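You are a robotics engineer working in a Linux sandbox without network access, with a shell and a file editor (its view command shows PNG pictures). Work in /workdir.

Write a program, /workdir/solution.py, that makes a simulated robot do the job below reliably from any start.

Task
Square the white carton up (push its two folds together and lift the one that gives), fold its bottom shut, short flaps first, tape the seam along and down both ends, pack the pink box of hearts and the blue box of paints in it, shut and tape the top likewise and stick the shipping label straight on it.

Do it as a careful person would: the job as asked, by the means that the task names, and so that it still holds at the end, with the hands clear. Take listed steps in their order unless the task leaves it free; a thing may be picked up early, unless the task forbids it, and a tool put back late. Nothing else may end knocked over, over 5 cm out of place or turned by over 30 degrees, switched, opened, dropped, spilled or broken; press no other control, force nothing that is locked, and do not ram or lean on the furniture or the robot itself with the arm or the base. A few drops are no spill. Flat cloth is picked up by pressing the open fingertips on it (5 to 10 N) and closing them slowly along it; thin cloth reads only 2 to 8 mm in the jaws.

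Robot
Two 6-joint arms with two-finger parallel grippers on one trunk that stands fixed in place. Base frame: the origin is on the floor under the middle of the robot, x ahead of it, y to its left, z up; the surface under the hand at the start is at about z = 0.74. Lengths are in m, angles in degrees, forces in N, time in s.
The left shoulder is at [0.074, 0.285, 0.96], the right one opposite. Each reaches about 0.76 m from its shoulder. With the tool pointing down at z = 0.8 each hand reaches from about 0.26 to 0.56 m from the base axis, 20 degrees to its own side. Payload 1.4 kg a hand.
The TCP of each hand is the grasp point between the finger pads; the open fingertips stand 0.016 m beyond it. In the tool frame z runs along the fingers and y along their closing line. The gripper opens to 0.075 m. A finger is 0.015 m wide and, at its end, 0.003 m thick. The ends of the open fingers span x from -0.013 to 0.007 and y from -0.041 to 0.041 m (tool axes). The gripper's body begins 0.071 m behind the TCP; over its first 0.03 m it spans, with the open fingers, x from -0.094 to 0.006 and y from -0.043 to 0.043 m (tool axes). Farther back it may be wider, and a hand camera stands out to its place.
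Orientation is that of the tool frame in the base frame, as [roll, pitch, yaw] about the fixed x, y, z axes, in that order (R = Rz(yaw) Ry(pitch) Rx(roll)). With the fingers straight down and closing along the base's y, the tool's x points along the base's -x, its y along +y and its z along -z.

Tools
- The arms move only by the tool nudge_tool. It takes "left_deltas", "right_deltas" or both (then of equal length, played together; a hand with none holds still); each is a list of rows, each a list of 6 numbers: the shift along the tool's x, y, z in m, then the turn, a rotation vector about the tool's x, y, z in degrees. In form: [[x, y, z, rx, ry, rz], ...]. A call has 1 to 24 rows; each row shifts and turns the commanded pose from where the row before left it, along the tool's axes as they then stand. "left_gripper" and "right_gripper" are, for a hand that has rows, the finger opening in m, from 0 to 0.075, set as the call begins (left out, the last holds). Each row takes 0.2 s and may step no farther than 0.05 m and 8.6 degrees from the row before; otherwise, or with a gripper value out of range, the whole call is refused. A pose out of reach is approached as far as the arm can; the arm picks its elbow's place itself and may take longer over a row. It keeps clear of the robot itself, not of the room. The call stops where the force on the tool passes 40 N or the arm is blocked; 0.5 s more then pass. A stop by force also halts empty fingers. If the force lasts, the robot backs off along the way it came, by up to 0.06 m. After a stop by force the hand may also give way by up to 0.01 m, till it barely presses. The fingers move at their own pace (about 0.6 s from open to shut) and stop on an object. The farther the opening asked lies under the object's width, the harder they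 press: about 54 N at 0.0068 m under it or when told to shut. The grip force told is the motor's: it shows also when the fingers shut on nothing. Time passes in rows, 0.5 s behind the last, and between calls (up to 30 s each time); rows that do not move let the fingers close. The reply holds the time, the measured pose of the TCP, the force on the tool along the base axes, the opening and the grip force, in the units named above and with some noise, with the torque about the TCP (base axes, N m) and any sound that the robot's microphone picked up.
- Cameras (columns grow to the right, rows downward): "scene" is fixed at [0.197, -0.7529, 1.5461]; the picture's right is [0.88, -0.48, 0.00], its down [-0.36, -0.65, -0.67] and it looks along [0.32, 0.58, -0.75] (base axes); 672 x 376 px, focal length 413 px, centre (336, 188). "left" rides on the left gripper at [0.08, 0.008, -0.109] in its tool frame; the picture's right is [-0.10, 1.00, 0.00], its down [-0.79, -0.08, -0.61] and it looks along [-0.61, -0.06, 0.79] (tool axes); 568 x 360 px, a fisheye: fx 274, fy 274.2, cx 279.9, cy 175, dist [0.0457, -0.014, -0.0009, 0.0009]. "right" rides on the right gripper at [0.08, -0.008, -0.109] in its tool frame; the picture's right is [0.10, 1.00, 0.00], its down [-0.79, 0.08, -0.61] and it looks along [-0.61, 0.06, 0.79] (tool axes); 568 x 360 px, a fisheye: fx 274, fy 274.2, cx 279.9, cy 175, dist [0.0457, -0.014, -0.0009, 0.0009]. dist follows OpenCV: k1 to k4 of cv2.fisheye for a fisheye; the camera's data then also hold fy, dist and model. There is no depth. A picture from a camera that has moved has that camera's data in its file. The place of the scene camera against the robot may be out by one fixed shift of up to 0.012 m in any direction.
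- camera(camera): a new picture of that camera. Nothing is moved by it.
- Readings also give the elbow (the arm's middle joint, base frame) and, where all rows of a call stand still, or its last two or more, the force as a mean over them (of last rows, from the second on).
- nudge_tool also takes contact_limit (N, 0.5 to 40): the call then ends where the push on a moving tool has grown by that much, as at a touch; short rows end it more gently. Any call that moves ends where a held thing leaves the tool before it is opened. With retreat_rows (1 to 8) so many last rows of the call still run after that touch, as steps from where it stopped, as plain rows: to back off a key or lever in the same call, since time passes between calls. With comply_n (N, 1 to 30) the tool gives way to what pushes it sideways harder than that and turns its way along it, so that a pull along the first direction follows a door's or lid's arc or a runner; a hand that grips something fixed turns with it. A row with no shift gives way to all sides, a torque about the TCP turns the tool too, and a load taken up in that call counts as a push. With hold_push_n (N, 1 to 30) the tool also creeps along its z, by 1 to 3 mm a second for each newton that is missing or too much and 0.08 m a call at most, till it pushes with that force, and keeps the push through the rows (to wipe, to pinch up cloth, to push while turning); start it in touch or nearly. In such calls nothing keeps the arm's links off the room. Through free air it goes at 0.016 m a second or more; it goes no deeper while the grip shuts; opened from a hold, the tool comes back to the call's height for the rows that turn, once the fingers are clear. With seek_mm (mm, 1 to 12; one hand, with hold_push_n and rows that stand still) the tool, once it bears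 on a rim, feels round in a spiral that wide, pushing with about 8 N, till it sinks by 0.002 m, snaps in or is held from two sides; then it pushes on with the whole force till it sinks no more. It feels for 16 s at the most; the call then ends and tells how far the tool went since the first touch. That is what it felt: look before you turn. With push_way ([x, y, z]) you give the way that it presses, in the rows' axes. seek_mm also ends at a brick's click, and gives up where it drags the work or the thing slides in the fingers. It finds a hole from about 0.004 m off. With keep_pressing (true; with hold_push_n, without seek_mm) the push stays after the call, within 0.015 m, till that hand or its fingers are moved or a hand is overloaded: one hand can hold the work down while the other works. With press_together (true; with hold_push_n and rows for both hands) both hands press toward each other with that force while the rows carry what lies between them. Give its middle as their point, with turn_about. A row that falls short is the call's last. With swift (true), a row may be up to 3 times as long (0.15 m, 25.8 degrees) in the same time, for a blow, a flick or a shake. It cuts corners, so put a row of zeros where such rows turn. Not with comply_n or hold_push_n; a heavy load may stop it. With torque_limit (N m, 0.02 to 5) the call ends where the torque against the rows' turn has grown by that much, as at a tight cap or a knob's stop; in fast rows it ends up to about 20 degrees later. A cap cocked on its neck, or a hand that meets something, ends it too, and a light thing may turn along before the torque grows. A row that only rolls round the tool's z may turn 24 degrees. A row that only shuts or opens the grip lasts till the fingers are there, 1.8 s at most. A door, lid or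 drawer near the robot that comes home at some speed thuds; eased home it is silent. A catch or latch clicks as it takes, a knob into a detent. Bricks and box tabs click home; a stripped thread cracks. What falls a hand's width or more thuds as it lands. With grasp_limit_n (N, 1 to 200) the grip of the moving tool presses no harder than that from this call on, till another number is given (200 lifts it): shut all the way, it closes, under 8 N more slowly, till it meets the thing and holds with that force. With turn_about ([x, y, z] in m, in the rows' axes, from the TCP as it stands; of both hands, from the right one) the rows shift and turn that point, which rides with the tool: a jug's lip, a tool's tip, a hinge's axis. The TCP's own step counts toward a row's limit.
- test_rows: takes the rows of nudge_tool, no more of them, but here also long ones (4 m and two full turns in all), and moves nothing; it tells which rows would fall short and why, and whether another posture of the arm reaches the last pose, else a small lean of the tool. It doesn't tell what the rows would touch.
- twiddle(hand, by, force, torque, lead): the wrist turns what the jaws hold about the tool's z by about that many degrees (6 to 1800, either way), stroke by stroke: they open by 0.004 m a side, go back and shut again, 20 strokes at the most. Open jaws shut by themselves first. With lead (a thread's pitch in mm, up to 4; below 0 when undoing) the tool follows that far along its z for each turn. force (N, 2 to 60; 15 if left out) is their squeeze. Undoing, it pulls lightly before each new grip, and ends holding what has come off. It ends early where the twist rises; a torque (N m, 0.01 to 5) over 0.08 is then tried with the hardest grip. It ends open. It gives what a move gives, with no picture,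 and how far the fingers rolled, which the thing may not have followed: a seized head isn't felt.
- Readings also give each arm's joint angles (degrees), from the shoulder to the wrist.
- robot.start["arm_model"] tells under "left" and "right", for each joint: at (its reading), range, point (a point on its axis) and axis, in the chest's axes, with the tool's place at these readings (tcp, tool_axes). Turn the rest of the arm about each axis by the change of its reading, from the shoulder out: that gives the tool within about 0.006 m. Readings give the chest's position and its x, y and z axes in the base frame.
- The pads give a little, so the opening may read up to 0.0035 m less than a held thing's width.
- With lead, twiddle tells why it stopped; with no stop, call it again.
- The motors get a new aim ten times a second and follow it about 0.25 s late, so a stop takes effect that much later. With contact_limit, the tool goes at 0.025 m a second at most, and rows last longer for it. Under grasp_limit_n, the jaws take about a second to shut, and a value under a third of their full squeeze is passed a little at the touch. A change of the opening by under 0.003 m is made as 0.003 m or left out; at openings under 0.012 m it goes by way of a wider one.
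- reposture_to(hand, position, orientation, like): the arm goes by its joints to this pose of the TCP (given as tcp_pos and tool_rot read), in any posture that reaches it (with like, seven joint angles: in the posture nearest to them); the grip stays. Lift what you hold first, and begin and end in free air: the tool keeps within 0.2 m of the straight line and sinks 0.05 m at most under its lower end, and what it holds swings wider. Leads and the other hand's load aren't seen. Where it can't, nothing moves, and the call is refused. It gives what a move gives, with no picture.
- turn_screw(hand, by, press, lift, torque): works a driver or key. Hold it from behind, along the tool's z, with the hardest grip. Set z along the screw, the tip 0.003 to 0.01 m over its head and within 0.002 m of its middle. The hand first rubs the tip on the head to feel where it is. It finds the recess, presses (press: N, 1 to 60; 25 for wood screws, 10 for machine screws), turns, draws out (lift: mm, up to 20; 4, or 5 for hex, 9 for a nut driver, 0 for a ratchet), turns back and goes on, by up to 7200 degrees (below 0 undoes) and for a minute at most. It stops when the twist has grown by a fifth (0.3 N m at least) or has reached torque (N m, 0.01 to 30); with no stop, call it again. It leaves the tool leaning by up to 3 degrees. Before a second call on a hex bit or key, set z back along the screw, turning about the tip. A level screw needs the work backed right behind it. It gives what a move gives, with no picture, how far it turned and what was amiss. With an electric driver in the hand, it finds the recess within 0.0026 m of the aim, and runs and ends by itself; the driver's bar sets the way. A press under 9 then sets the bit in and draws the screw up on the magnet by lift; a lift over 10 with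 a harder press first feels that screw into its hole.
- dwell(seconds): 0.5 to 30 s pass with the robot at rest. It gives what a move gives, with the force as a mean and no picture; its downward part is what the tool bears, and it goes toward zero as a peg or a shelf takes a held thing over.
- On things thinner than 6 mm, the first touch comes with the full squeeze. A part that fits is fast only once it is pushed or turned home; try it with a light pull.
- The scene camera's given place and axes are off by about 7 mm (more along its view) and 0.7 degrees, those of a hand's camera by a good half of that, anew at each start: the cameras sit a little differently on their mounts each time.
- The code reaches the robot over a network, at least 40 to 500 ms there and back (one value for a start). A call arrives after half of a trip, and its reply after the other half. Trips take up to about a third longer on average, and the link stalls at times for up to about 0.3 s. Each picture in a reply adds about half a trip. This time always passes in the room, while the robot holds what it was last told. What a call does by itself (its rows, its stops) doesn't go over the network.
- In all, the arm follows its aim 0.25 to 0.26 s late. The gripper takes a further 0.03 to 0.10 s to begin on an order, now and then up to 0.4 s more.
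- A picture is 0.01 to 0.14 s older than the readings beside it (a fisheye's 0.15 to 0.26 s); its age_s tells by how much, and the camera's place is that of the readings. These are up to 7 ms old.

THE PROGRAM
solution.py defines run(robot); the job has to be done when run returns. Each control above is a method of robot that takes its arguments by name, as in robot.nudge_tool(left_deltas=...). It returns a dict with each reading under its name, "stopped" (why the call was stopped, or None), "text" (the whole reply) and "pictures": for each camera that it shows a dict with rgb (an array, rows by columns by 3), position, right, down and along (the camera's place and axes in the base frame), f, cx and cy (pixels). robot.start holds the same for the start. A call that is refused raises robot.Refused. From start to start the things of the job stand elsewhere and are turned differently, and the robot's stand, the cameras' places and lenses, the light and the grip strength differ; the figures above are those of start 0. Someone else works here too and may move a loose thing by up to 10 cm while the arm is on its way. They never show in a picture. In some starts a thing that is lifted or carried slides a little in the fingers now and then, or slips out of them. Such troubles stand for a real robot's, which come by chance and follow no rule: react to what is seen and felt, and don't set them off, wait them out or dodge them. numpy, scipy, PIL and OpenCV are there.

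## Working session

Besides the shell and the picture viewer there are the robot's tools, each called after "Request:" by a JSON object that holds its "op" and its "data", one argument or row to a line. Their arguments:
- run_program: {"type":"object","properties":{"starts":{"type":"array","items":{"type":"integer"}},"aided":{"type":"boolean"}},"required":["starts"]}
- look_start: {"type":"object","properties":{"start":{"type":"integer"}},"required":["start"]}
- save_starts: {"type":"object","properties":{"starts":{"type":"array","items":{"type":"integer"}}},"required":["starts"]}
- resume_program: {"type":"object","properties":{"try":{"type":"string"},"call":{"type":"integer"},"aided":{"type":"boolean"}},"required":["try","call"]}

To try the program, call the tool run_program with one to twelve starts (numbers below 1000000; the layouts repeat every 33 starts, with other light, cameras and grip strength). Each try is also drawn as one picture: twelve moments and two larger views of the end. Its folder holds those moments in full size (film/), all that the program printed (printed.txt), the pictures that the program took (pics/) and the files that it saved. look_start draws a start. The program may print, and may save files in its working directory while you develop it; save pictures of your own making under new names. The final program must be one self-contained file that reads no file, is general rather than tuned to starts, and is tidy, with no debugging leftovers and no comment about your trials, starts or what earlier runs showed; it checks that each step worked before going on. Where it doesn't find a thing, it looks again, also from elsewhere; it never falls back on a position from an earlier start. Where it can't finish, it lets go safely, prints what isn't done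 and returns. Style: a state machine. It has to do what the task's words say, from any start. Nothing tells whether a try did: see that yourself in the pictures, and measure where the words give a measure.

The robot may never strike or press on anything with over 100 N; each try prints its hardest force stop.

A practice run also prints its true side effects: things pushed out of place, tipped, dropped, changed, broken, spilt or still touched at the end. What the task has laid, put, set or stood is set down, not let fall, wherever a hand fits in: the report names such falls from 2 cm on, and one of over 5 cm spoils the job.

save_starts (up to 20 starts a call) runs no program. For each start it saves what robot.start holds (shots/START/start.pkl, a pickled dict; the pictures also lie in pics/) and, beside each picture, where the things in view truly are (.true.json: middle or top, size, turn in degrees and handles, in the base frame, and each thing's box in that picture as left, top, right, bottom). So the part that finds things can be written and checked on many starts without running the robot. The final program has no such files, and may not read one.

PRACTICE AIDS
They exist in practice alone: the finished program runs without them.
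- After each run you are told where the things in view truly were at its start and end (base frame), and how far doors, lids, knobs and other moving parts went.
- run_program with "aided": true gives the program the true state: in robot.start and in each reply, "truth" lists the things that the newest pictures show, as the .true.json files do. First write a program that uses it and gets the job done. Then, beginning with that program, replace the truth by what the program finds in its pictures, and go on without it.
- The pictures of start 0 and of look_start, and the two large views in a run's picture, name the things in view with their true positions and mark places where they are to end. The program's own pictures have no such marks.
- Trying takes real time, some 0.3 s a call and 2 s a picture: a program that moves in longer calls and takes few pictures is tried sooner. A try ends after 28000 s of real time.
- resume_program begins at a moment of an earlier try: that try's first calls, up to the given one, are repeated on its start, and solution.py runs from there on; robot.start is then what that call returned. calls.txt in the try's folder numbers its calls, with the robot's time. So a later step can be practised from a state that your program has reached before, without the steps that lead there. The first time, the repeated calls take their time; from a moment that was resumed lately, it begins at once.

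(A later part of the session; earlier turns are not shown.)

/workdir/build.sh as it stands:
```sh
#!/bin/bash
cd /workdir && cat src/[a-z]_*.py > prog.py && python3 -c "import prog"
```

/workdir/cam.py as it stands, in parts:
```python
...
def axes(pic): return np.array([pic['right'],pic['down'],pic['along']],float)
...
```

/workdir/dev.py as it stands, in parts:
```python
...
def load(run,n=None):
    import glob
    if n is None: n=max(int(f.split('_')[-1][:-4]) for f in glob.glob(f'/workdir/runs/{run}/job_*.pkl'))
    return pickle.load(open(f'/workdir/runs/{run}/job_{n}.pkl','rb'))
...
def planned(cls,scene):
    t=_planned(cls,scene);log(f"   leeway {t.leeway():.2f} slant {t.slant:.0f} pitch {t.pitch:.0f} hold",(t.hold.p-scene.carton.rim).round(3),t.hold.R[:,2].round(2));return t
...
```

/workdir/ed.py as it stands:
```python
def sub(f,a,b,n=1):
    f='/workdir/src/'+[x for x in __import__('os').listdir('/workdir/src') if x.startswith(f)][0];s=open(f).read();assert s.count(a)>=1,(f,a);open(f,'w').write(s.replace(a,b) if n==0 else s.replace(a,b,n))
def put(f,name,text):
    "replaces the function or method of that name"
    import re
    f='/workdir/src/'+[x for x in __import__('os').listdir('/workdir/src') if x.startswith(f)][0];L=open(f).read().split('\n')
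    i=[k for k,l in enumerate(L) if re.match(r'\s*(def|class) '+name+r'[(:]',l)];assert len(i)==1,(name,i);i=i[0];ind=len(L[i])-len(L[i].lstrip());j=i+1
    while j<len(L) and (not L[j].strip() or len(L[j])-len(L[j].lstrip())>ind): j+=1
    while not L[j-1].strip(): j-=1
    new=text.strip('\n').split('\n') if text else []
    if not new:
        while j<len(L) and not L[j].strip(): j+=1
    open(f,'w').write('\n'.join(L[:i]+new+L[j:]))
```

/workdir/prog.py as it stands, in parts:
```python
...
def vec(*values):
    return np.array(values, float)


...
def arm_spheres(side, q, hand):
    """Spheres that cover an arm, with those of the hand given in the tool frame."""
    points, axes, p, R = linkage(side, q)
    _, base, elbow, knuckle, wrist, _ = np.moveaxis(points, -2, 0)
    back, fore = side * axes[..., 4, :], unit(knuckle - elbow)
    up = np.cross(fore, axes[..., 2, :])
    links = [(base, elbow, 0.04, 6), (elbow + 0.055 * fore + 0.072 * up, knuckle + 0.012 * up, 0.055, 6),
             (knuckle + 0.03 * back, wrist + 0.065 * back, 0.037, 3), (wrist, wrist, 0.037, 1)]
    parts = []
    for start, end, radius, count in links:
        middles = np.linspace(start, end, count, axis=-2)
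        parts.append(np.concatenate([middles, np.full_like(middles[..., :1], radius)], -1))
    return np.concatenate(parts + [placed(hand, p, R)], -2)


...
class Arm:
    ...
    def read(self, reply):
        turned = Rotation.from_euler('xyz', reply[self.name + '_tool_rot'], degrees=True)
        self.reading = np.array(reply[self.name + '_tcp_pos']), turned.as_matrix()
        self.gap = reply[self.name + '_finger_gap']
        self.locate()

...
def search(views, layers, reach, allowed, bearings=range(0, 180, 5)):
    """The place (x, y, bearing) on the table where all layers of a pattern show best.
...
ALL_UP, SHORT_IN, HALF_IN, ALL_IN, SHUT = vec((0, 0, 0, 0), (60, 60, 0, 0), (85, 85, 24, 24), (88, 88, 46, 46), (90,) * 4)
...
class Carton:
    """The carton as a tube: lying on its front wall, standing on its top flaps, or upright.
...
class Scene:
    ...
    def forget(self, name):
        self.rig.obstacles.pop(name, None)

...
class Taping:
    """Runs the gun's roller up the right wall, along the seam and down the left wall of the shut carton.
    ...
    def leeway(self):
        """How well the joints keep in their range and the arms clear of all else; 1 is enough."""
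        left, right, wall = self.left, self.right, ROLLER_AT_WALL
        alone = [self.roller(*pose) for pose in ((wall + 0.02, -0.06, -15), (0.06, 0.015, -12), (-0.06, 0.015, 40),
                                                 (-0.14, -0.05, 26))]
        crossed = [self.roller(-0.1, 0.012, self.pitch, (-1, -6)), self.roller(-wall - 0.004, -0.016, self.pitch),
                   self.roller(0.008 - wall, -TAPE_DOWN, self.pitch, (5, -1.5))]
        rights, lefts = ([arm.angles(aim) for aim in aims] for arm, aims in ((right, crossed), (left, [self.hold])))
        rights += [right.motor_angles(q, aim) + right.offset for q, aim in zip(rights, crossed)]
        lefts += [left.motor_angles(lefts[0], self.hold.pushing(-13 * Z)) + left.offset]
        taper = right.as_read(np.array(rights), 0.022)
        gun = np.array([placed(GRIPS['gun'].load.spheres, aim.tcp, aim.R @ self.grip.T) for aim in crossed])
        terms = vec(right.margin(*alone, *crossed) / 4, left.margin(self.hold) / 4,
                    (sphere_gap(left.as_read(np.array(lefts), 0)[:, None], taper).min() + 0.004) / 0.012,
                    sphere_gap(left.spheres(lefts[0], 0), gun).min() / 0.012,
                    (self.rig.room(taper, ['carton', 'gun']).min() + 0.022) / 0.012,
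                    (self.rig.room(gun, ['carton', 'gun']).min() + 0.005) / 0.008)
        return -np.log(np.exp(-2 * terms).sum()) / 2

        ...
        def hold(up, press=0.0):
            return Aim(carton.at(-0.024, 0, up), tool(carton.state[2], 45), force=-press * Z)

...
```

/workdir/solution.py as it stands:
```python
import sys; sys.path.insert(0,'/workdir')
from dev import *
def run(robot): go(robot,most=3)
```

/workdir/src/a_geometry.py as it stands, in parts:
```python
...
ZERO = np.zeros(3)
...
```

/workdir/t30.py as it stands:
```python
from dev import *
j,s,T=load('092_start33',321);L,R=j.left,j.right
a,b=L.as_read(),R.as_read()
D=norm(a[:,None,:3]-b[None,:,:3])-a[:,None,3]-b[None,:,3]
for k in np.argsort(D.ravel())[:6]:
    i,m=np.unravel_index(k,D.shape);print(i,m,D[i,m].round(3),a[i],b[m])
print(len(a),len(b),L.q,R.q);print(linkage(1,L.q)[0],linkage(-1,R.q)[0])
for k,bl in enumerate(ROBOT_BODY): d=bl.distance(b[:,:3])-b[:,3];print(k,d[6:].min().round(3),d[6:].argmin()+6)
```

View /workdir/v/a.png

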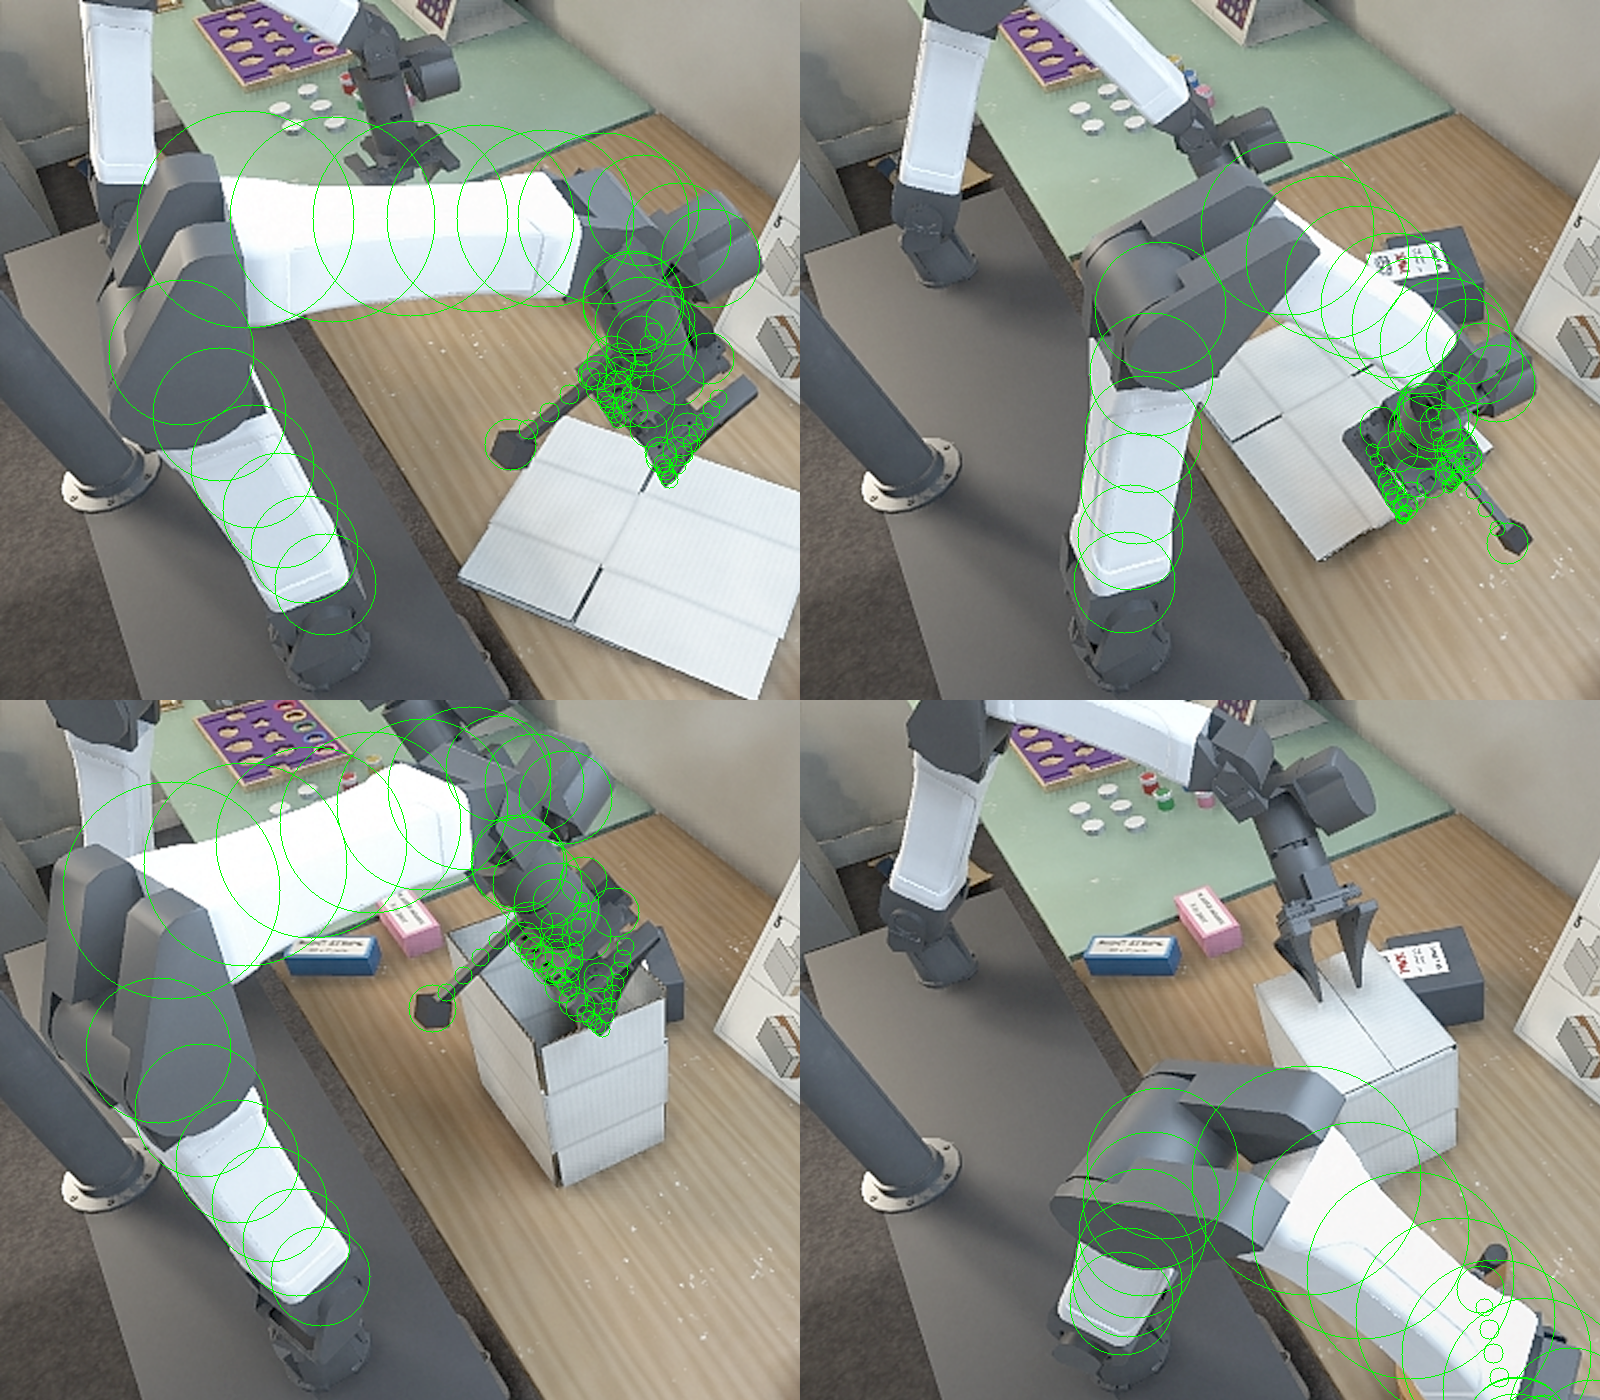

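```bash
cd /workdir && python3 - <<'E'
from ed import *
sub('a','''    links = [(base, elbow, 0.04, 6), (elbow + 0.055 * fore + 0.072 * up, knuckle + 0.012 * up, 0.055, 6),
''','''    housing, sideways = elbow + 0.03 * fore + 0.052 * up, 0.022 * axes[..., 2, :]
    links = [(base, elbow, 0.04, 6), (elbow - sideways, housing - sideways, 0.043, 2),
             (elbow + sideways, housing + sideways, 0.043, 2),
             (elbow + 0.055 * fore + 0.072 * up, knuckle + 0.012 * up, 0.055, 6),
''')
E
./build.sh; python3 t30.py | head -3; cat > t32.py <<'E'
from dev import *
import time
for run,n in(('092_start33',282),):
    j,s,T=load(run,n);sc=j.scene
    for stance in('bottom up','upright'):
      for x in (0.38,0.40,0.42,0.445,0.46):
        best=[]
        for dy in(-0.03,0,0.03):
            sc.carton=Carton(stance,vec(x,0.75*(x-0.45)-(0.1 if stance=='upright' else 0.066)+dy,90*(x-0.45)-88.5,90,*ALL_IN))
            sc.forget('label');sc.forget('leaflet')
            t=Taping.planned(sc);best.append('%.2f'%t.leeway())
            if dy==0: info=(round(t.slant),round(t.pitch),(t.hold.p-sc.carton.rim).round(3),t.hold.R[:,2].round(2),t.hold.R[:,0].round(2))
        print(stance,x,best,*info)
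E
python3 t32.py; rm -f log.txt
```

```text
31 7 0.007 [ 0.25  -0.033  1.041  0.02 ] [0.19  0.003 1.04  0.043]
31 6 0.022 [ 0.25  -0.033  1.041  0.02 ] [ 0.174 -0.043  1.005  0.043]
31 10 0.026 [ 0.25  -0.033  1.041  0.02 ] [0.18  0.039 1.048 0.055]
bottom up 0.38 ['-0.05', '0.88', '1.07'] 2 84 [-0.044  0.009  0.003] [ 0.22 -0.34 -0.91] [-0.87  0.36 -0.35]
bottom up 0.4 ['0.73', '1.29', '1.34'] 3 82 [-0.044  0.015  0.003] [ 0.25 -0.34 -0.91] [-0.73  0.55 -0.41]
bottom up 0.42 ['1.34', '1.86', '1.73'] 3 85 [-0.045  0.005  0.003] [ 0.35 -0.28 -0.89] [-0.84  0.32 -0.43]
bottom up 0.445 ['1.69', '2.28', '2.02'] 10 85 [-0.044 -0.039  0.003] [ 0.34 -0.25 -0.91] [-0.59 -0.81 -0.  ]
bottom up 0.46 ['1.99', '2.62', '1.49'] 11 85 [-0.044 -0.034  0.003] [ 0.38 -0.24 -0.89] [-0.68 -0.72 -0.1 ]
upright 0.38 ['-0.88', '-0.34', '0.08'] -7 85 [-0.024 -0.01   0.003] [ 0.32 -0.36 -0.87] [-0.94 -0.21 -0.26]
upright 0.4 ['-0.34', '0.18', '0.78'] -6 85 [-0.045 -0.018  0.003] [ 0.27 -0.41 -0.87] [-0.94  0.06 -0.33]
upright 0.42 ['0.29', '0.76', '1.16'] -2 85 [-0.043 -0.004  0.003] [ 0.32 -0.37 -0.87] [-0.84  0.3  -0.44]
upright 0.445 ['0.78', '1.33', '1.37'] 1 81 [-0.045 -0.002  0.003] [ 0.33 -0.38 -0.86] [-0.78  0.4  -0.48]
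upright 0.46 ['0.63', '1.46', '1.37'] 1 85 [-0.036 -0.033  0.003] [ 0.44 -0.18 -0.88] [-0.54 -0.84 -0.1 ]
```

```bash
cd /workdir && sed -n 119,130p src/a_geometry.py; cat > t32.py <<'E'
from dev import *
import time,inspect
src=inspect.getsource(Taping.leeway).replace('return -np.log','self.terms=terms;return -np.log')
import textwrap;exec(textwrap.dedent(src),prog.__dict__);Taping.leeway=prog.leeway
j,s,T=load('092_start33',282);sc=j.scene;sc.forget('label');sc.forget('leaflet')
for a in(j.left,j.right): a.offset*=0;a.base=(ZERO,np.eye(3))
from scipy.optimize import differential_evolution as de
for stance,x in product(('upright','bottom up'),(0.38,0.41,0.445)):
    def f(c):
        sc.carton=Carton(stance,vec(x,c[7],c[8],90,*ALL_IN));t=Taping(sc,c[:7]);f.t=t;return -t.leeway()
    for rr in((-150,-55),(-55,40)):
        r=de(f,[(-12,18),(76,85),(-0.02,0.06),(-0.05,0.03),(-10,80),(0,31),rr,(-0.2,0),(-110,-80)],maxiter=25,popsize=7,seed=0,polish=False);f(r.x)
        print(stance,x,'%.2f'%-r.fun,r.x.round(3),f.t.terms.round(1),f.t.hold.R[:,0].round(1))
E
timeout 560 python3 t32.py; rm -f log.txt
```

```text
def refine(cost, start, low, high, random):
    """The values between two bounds that cost least, sought by ever narrower random trials, and their cost."""
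    best, spread = start, (high - low) / 6
    for _ in range(14):
        trials = np.vstack([best, np.clip(best + spread * random.normal(size=(40, len(start))), low, high)])
        costs = [cost(trial) for trial in trials]
        elite = trials[np.argsort(costs)[:7]]
        best, spread = elite[0], 0.65 * spread + 0.35 * elite.std(0)
    return best, min(costs)


def beads(start, end, radius, count):
upright 0.38 0.35 [ -7.868  84.707   0.032  -0.031  74.583  25.051 -64.338  -0.091 -89.512] [1.1 3.5 1.2 5.  0.6 3.2] [-0.6 -0.8 -0.2]
upright 0.38 0.53 [ -8.955  84.03    0.01   -0.041  47.79   26.857  -1.286  -0.099 -90.725] [ 1.1 13.1  0.9  4.9  1.3  3.2] [-0.7  0.6 -0.5]
upright 0.41 1.14 [ -3.069  80.56    0.009  -0.044  75.766  19.366 -56.201  -0.079 -86.947] [2.  5.7 1.6 4.7 1.6 3.2] [-0.7 -0.7 -0.2]
upright 0.41 1.19 [ -2.222  76.57    0.028  -0.05   31.835  24.841 -41.7    -0.067 -87.892] [ 1.6 12.7  2.   5.2  1.7  3.2] [-0.9  0.2 -0.3]
upright 0.445 1.88 [  1.192  82.171   0.026  -0.047  60.517  24.106 -68.932  -0.06  -83.408] [2.5 6.5 2.4 4.5 2.4 3.2] [-0.7 -0.7 -0.1]
upright 0.445 2.06 [  0.7    84.712   0.02   -0.035  40.586  30.807 -13.502  -0.078 -85.149] [ 2.9 11.2  2.3  4.4  3.3  3.2] [-0.8  0.4 -0.5]
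bottom up 0.38 1.23 [ -0.77   81.086   0.003  -0.047  64.724  14.908 -66.021  -0.088 -93.767] [ 2.2  7.3  1.4  3.9  2.4 11.9] [-0.8 -0.6 -0.1]
bottom up 0.38 1.16 [  0.145  79.832   0.003  -0.049  31.536  23.57  -25.953  -0.08  -92.381] [ 2.2 10.1  1.5  4.2  1.7 11.9] [-0.8  0.5 -0.4]
bottom up 0.41 1.75 [  5.243  82.224   0.038  -0.047  50.228  21.241 -79.947  -0.063 -89.76 ] [ 2.4  7.2  2.1  4.3  2.5 11.9] [-0.8 -0.7 -0.1]
bottom up 0.41 1.77 [  6.019  81.385  -0.014  -0.021  72.388  28.908  -5.901  -0.062 -90.65 ] [ 2.1 10.9  2.3  4.   2.9 11.9] [-0.9  0.2 -0.5]
bottom up 0.445 2.79 [ 10.776  84.621   0.002  -0.049  60.429  19.996 -70.754  -0.057 -86.839] [ 3.4  7.5  3.2  3.9  3.8 11.9] [-0.7 -0.7 -0.1]
bottom up 0.445 2.63 [  9.77   83.05    0.011  -0.05   44.091  24.914 -40.725  -0.056 -86.077] [ 4.   9.8  2.8  5.3  3.5 11.9] [-0.9 -0.  -0.3]
```

```bash
cd /workdir && ./lg 212 221 092_start47 | grep -v "fit " | cut -c1-200;  ./lg 253 265 092_start47 | cut -c1-200 | tail -9; echo; ./lg 218 229 092_start46 | cut -c1-200|tail -9; ./lg 331 335 092_start46 | cut -c1-260
```

```text
== #214 371s close_carton
== #214 371s press_long_flaps
#215 press_long_flaps:2158 r e[-1 2 0] 0d F[0 -1 0] R6 g0 BW=90 Bb=15 Fb=18 Lb=81 Rb=80 |375 -70 861 y-90 t90
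#216 press_long_flaps:2158 l e[2 0 -3] 1d F[0 1 1] R5 g0 BW=90 Bb=15 Fb=18 Lb=81 Rb=80 |375 -70 861 y-90 t90
#217 press_long_flaps:2159 l e[-1 0 -7] 1d F[0 1 1] R2 g0 r e[-2 -1 -5] 1d F[0 0 0] R6 g0 BW=90 Bb=16 Fb=17 Lb=80 Rb=80 |375 -70 861 y-90 t90
#218 press_long_flaps:2161 l e[-12 2 0] 3d F[4 0 -1] R9 g0 r e[12 -4 2] 4d F[-5 0 -1] R6 g0 BW=90 Bb=17 Fb=18 Lb=80 Rb=80 |376 -63 861 y-97 t90
#219 press_long_flaps:2161 l e[-21 -5 10] 4d F[7 -1 -4] R14 g0 L49/6 r e[28 -3 13] 9d F[-8 0 -5] R12 g0 L54/10 G55/48/58/28 BW=90 Bb=19 Fb=19 Lb=80 Rb=80 |379 -64 861 y-99 t90
#220 press_long_flaps:2161 l e[-27 -16 25] 6d F[8 1 -8] R19 g0 L81/9 r e[38 8 28] 12d F[-9 -2 -8] R15 g0 L84/13 BW=90 Bb=21 Fb=22 Lb=81 Rb=81 Bt=3 Ft=-2 |382 -64 861 y-99 t90
#221 press_long_flaps:2161 l e[-20 -26 35] 8d F[7 3 -11] R20 g0 L101/11 r e[45 16 41] 15d F[-8 -3 -11] R19 g0 L114/14 BW=90 Bb=26 Fb=26 Lb=83 Rb=83 Bt=10 Ft=-9 |391 -66 861 y-
!! SETBACK Setback the long flaps do not go down [('press_long_flaps',2541),('press_long_flaps',2163)]
== #221 394s recover
#260 press_long_flaps:2164 l e[2 -1 -2] 0d F[0 0 1] R4 g0 r e[-2 0 0] 0d F[-1 0 0] R6 g0 BW=90 Bb=39 Fb=21 Lb=85 Rb=86 Bt=2 |435 -74 861 y-105 t90
   fit card slr s0.30 [462,-83,-76,81,85,88,46,20] +- [0.6,1.3,0.4,1.4]
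   fit card slr s0.24 [429,-78,-90,78,93,82,47,43] +- [0.6,1.8,0.5,1.6]
   fit card slr s0.18 [416,-120,-101,83,95,73,43,43] +- [0.8,2.6,0.6,1.7]
   fit card slr s0.26 [403,-90,-90,97,83,97,40,30] +- [0.5,1.8,0.4,1.7]
   fit card slr s0.39 [485,-83,-91,89,80,92,42,32] +- [0.8,1.2,0.5,1.7]
   fit card slr s0.22 [430,-34,-90,95,84,89,54,43] +- [0.6,3.0,0.4,2.5]
   fit card slr s0.21 [461,-68,-75,67,95,80,58,56] +- [0.5,1.8,0.4,1.3]
#265 look_again:1454 l e[1 0 0] 0d F[0 0 0] R4 g75 BW=90 Bb=39 Fb=21 Lb=85 Rb=86 Bt=2 |435 -74 861 y-105 t90

#221 press_long_flaps:2159 l e[1 0 -1] 0d F[0 0 0] R2 g0 r e[1 -1 -8] 1d F[0 0 1] R5 g0 BW=90 Bb=23 Fb=20 Lb=82 Rb=83 |376 -72 861 y-90 t90
#222 press_long_flaps:2161 l e[-13 0 1] 3d F[4 -1 -3] R9 g0 r e[13 -4 -1] 3d F[-4 0 -1] R9 g0 BW=90 Bb=24 Fb=24 Lb=82 Rb=82 |373 -72 861 y-92 t90
#223 press_long_flaps:2161 l e[-21 -8 11] 5d F[7 -1 -6] R12 g0 L51/7 r e[24 0 9] 7d F[-7 -1 -3] R10 g0 L54/9 G49/44/57/30 BW=90 Bb=27 Fb=27 Lb=83 Rb=83 |375 -72 861 y-93 t90
#224 press_long_flaps:2161 l e[13 4 -9] 2d F[1 0 -6] R5 g0 r e[-18 0 -5] 4d F[-2 0 -5] R4 g0 BW=90 Bb=85 Fb=88 Lb=90 Rb=90 |374 -72 861 y-94 t90
#225 press_long_flaps:2161 l e[12 -6 5] 3d F[-1 1 -7] R9 g0 L58/5 r e[-19 5 4] 5d F[2 0 -8] R10 g0 BW=90 Bb=73 Fb=90 Lb=90 Rb=90 Bt=5 Ft=-4 |381 -72 861 y-94 t90
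#226 press_long_flaps:2164 l e[3 -1 -4] 1d F[0 0 0] R4 g0 r e[2 2 4] 1d F[1 0 0] R6 g0 BW=91 Bb=35 Fb=45 Lb=87 Rb=86 Bt=2 |408 -81 861 y-84 t90
   fit card slr s0.82 [478,-71,-85,89,88,88,36,42] +- [0.3,0.8,0.2,0.6]
!! SETBACK Setback a long flap has not stayed down [('press_long_flaps',2543)]
== #229 414s recover
#331 down_left_wall:2280 l e[0 3 -9] 2d F[0 0 1] R2 g0 BW=90 Bb=90 Fb=90 Lb=90 |380 -73 861 y-89 t90
#332 down_left_wall:2281 l e[-2 -1 -3] 1d F[0 0 0] R2 g0 BW=90 Bb=90 Fb=90 Lb=90 |380 -73 861 y-89 t90
#333 cut:2287 r e[1 -4 -5] 1d F[-1 0 1] R6 g22 H[46 -15 -11][-45 2 6] BW=90 Bb=90 Fb=90 Lb=90 |380 -80 861 y-89 t90
#334 cut:2290 r e[0 -2 -10] 1d F[-1 0 1] R7 g22 L50/3 H[48 -16 -9][-44 0 7] BW=90 Bb=90 Fb=90 Lb=90 |380 -80 861 y-89 t90
#335 cut:2290 r e[9 9 29] 5d F[0 0 -4] R1 g0 H[401 82 -19][449 10 20] BW=90 Bb=90 Fb=90 Lb=90 |375 -168 861 y-83 t90 >> ['heard: snap,thud','stopped in row 6 (right hand): the
!! SETBACK Slipped the gun slipped out of the hand [('tape',2565),('lay',2297),('cut',2290),('move',534),('after_stop',551)]
== #335 639s recover
```

```bash
cd /workdir && for d in runs/092_start{33,36,40,41,42,43,44,45,46,47} runs/089_start{0,1,5}; do grep -E " (fold_long_flaps/)?long_flaps:" $d/log.txt | awk -v d=${d##*/} '{n++} /long_flaps/{a[n]=$0} END{for(i=1;i<=n;i++) print d, a[i]}' | grep -E "long_flaps:(21[34][0-9]|2[0-9]+) " > /tmp/x; python3 - <<E
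import re
L=open('/tmp/x').read().split('\n')[:-1];o=[]
for l in L:
    m=dict(re.findall(r'([BF][bt])=(-?\d+)',l));ln=re.search(r'long_flaps:(\d+)',l).group(1)
    o.append((ln,max(int(m.get('Bb',0)) if m.get('Bb')!='90' else 0,int(m.get('Bt',0))),max(int(m.get('Fb',0)) if m.get('Fb')!='90' else 0,int(m.get('Ft',0)))))
print('$d'[-11:],' '.join('%d/%d'%(b,f) for ln,b,f in o if b>4 or f>4))
E
done; ./lg 180 194 092_start47 | cut -c1-190; grep -h -B1 -A1 snap runs/092_start4[35]/log.txt runs/089_start[01]/log.txt | grep "cut:" | sed 's/ BW.*|/ |/' | cut -c1-150
```

```text
092_start33 0/6 14/10 31/26 43/39 56/52 26/24 25/24 25/24
092_start36 2/7 14/11 30/26 44/38 54/51 26/24 26/24 25/23
092_start40 0/5 12/9 29/25 41/38 53/50 24/23 24/22 24/22
092_start41 2/6 12/10 29/25 41/38 53/50 24/23 24/22 24/22
092_start42 0/7 13/11 30/25 43/38 55/51 26/23 25/23 25/22
092_start43 0/7 14/10 30/24 41/39 53/52 25/24 14/24 17/22 5/0 9/12 24/24 37/35 47/49 22/23 22/14 20/12 19/12 19/12 19/12 18/12 17/12 17/12 17/12 17/17 26/29 39/41 52/50 25/23 25/23 24/22
092_start44 0/5 13/9 30/25 43/39 54/51 25/24 25/24 24/24
092_start45 3/6 13/10 30/26 41/40 52/52 24/24 24/24 23/23 9/11 22/24 35/37 46/50 21/23 21/13 19/17
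092_start46 2/6 13/10 29/25 40/37 54/46 24/20 24/20 24/20
092_start47 2/5 14/8 28/25 37/34 48/45 22/20 13/20 15/18
/089_start0 
/089_start1 
/089_start5 
   fit card slr s0.70 [438,-76,-88,90,63,55,0,3] +- [0.5,1.0,0.3,0.9]
   fit card slr s0.56 [456,-73,-97,96,48,57,12,0] +- [0.4,0.8,0.3,0.7]
   fit card slr s0.71 [437,-76,-87,89,64,64,-1,4] +- [0.4,1.0,0.2,0.9]
== #180 297s close_carton
== #180 297s fold_long_flaps
#181 long_flaps:2127 r e[0 -2 -4] 1d F[0 1 0] R4 g50 BW=93 Bb=-2 Lb=58 Rb=64 |365 -74 861 y-88 t90
#182 long_flaps:2127 l e[-3 -1 -4] 1d F[0 1 1] R2 g50 BW=93 Bb=-2 Lb=58 Rb=64 |365 -74 861 y-88 t90
#183 long_flaps:2128 l e[0 -2 1] 0d F[0 1 1] R2 g50 r e[-1 -1 -2] 1d F[0 1 -1] R3 g50 BW=93 Bb=-2 Lb=58 Rb=64 |365 -74 861 y-88 t90
#184 long_flaps:2129 l e[1 1 -3] 1d F[0 0 1] R1 g50 r e[1 -2 -2] 0d F[0 1 -1] R2 g50 BW=93 Bb=-2 Lb=58 Rb=64 |365 -74 861 y-88 t90
#185 long_flaps:2130 l e[0 -1 2] 0d F[0 1 -3] R4 g50 r e[-4 2 1] 1d F[1 1 -5] R5 g50 BW=93 Lb=106 Rb=104 |366 -74 861 y-88 t90
#186 long_flaps:2131 l e[0 1 -1] 1d F[0 1 -6] R6 g50 L47/4 r e[-3 1 -1] 1d F[1 2 -9] R9 g49 BW=93 Lb=112 Rb=109 |366 -74 861 y-88 t90
#187 long_flaps:2132 l e[2 -1 -1] 0d F[0 1 -6] R9 g24 L47/3 r e[1 0 -1] 0d F[0 1 -8] R8 g22 BW=90 Fb=5 Lb=112 Rb=110 Bt=2 |368 -75 861 y-90 t90
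#188 long_flaps:2134 l e[2 0 0] 2d F[0 0 -7] R10 g23 L49/5 r e[-1 1 -1] 1d F[0 1 -8] R8 g23 BW=89 Bb=14 Fb=8 Lb=108 Rb=109 |367 -75 861 y-90 t90
#189 long_flaps:2134 l e[3 1 2] 1d F[-1 0 -8] R7 g22 L55/6 r e[3 1 -1] 2d F[0 0 -8] R9 g23 BW=91 Bb=28 Fb=25 Lb=103 Rb=106 |366 -75 861 y-87 t90
#190 long_flaps:2134 l e[3 3 4] 1d F[0 -1 -6] R7 g22 L47/5 r e[0 4 0] 1d F[0 -1 -5] R8 g22 BW=92 Bb=37 Fb=34 Lb=100 Rb=102 |367 -77 861 y-84 t90
#191 long_flaps:2134 l e[-1 4 4] 3d F[0 -2 -4] R7 g22 r e[5 3 0] 6d F[0 -3 -1] R9 g23 BW=93 Bb=48 Fb=45 Lb=100 Rb=102 |367 -80 861 y-81 t90
#192 long_flaps:2137 l e[4 3 1] 1d F[-1 -1 -4] R6 g30 L40/4 r e[1 2 -1] 2d F[-1 0 -7] R5 g30 BW=93 Bb=22 Fb=20 Lb=101 Rb=102 |366 -80 861 y-82 t90
#193 long_flaps:2138 l e[11 4 0] 3d F[-3 0 2] R2 g58 r e[-5 -1 -1] 2d F[1 1 -1] R3 g58 BW=93 Bb=13 Fb=20 Lb=99 Rb=100 |354 -87 862 y-79 t90
#194 long_flaps:2139 l e[0 -2 -2] 0d F[0 1 1] R3 g58 r e[1 2 -2] 0d F[0 -1 1] R2 g58 BW=90 Bb=15 Fb=18 Lb=81 Rb=80 |345 -61 861 y-90 t90
#284 648s lay/cut:2290 r e[-3 -5 -10] 2d F[0 0 0] R6 g22 L51/3 H[53 -19 -5][-38 -3 17] |377 -82 861 y-95 t90
#285 650s lay/cut:2290 r e[0 3 -5] 0d F[0 0 0] R6 g22 L49/3 H[53 -20 -4][-38 -4 18] |377 -82 861 y-95 t90 >> ['heard: snap']
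#557 1327s lay/cut:2290 r e[-1 -1 -5] 0d F[0 0 0] R7 g22 L44/3 H[54 -21 6][-39 -3 8] |525 -114 792 y-89 t90
#558 1330s lay/cut:2290 r e[-1 2 -2] 0d F[0 0 0] R6 g22 L43/3 H[54 -21 7][-40 -3 9] |525 -114 792 y-89 t90 >> ['heard: snap']
#466 1176s lay/cut:2290 r e[-2 -4 -11] 1d F[0 0 0] R6 g22 L53/3 H[52 -18 -8][-41 -1 11] |368 -69 861 y-88 t90
#467 1178s lay/cut:2290 r e[2 -1 -6] 0d F[-1 0 0] R6 g22 L51/3 H[49 -16 -9][-43 0 9] |368 -69 861 y-88 t90 >> ['heard: snap']
#733 1879s lay/cut:2290 r e[-1 -2 -6] 0d F[0 0 0] R6 g22 L44/3 H[50 -18 -3][-44 0 -2] |522 -108 792 y-88 t90
#734 1882s lay/cut:2290 r e[1 1 -3] 1d F[0 0 0] R6 g22 L42/3 H[49 -17 -3][-44 -1 -2] |522 -108 792 y-88 t90 >> ['heard: snap']
#353 619s lay/cut:2130 r e[-1 -1 -6] 1d F[0 0 0] R5 g22 |328 -108 861 y-93 t90
#354 621s lay/cut:2130 r e[-1 0 -4] 0d F[0 0 0] R6 g22 |328 -108 861 y-93 t90 >> ['heard: snap']
#639 1190s lay/cut:2130 r e[-2 -1 -3] 1d F[1 0 -1] R6 g22 |475 -141 792 y-93 t90
#640 1192s lay/cut:2130 r e[0 1 -2] 0d F[0 0 -1] R7 g22 |475 -141 792 y-93 t90 >> ['heard: snap']
#382 713s lay/cut:2130 r e[-1 -2 -9] 1d F[0 0 0] R6 g22 L46/3 |363 -76 861 y-91 t90
#383 715s lay/cut:2130 r e[1 -1 -6] 1d F[-1 0 1] R7 g22 L46/3 |363 -76 861 y-91 t90 >> ['heard: snap']
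#661 1319s lay/cut:2130 r e[-2 -1 -8] 1d F[0 0 0] R6 g22 L41/3 |518 -105 792 y-88 t90
#662 1321s lay/cut:2130 r e[2 0 -7] 1d F[-1 0 1] R6 g22 L43/3 |518 -105 792 y-88 t90 >> ['heard: snap']
#737 1490s lay/cut:2130 r e[-2 -3 -6] 1d F[0 0 0] R6 g22 |517 -113 792 y-88 t90
#738 1492s lay/cut:2130 r e[2 0 -8] 0d F[-1 0 1] R6 g22 L43/3 |517 -113 792 y-88 t90 >> ['heard: snap']
```

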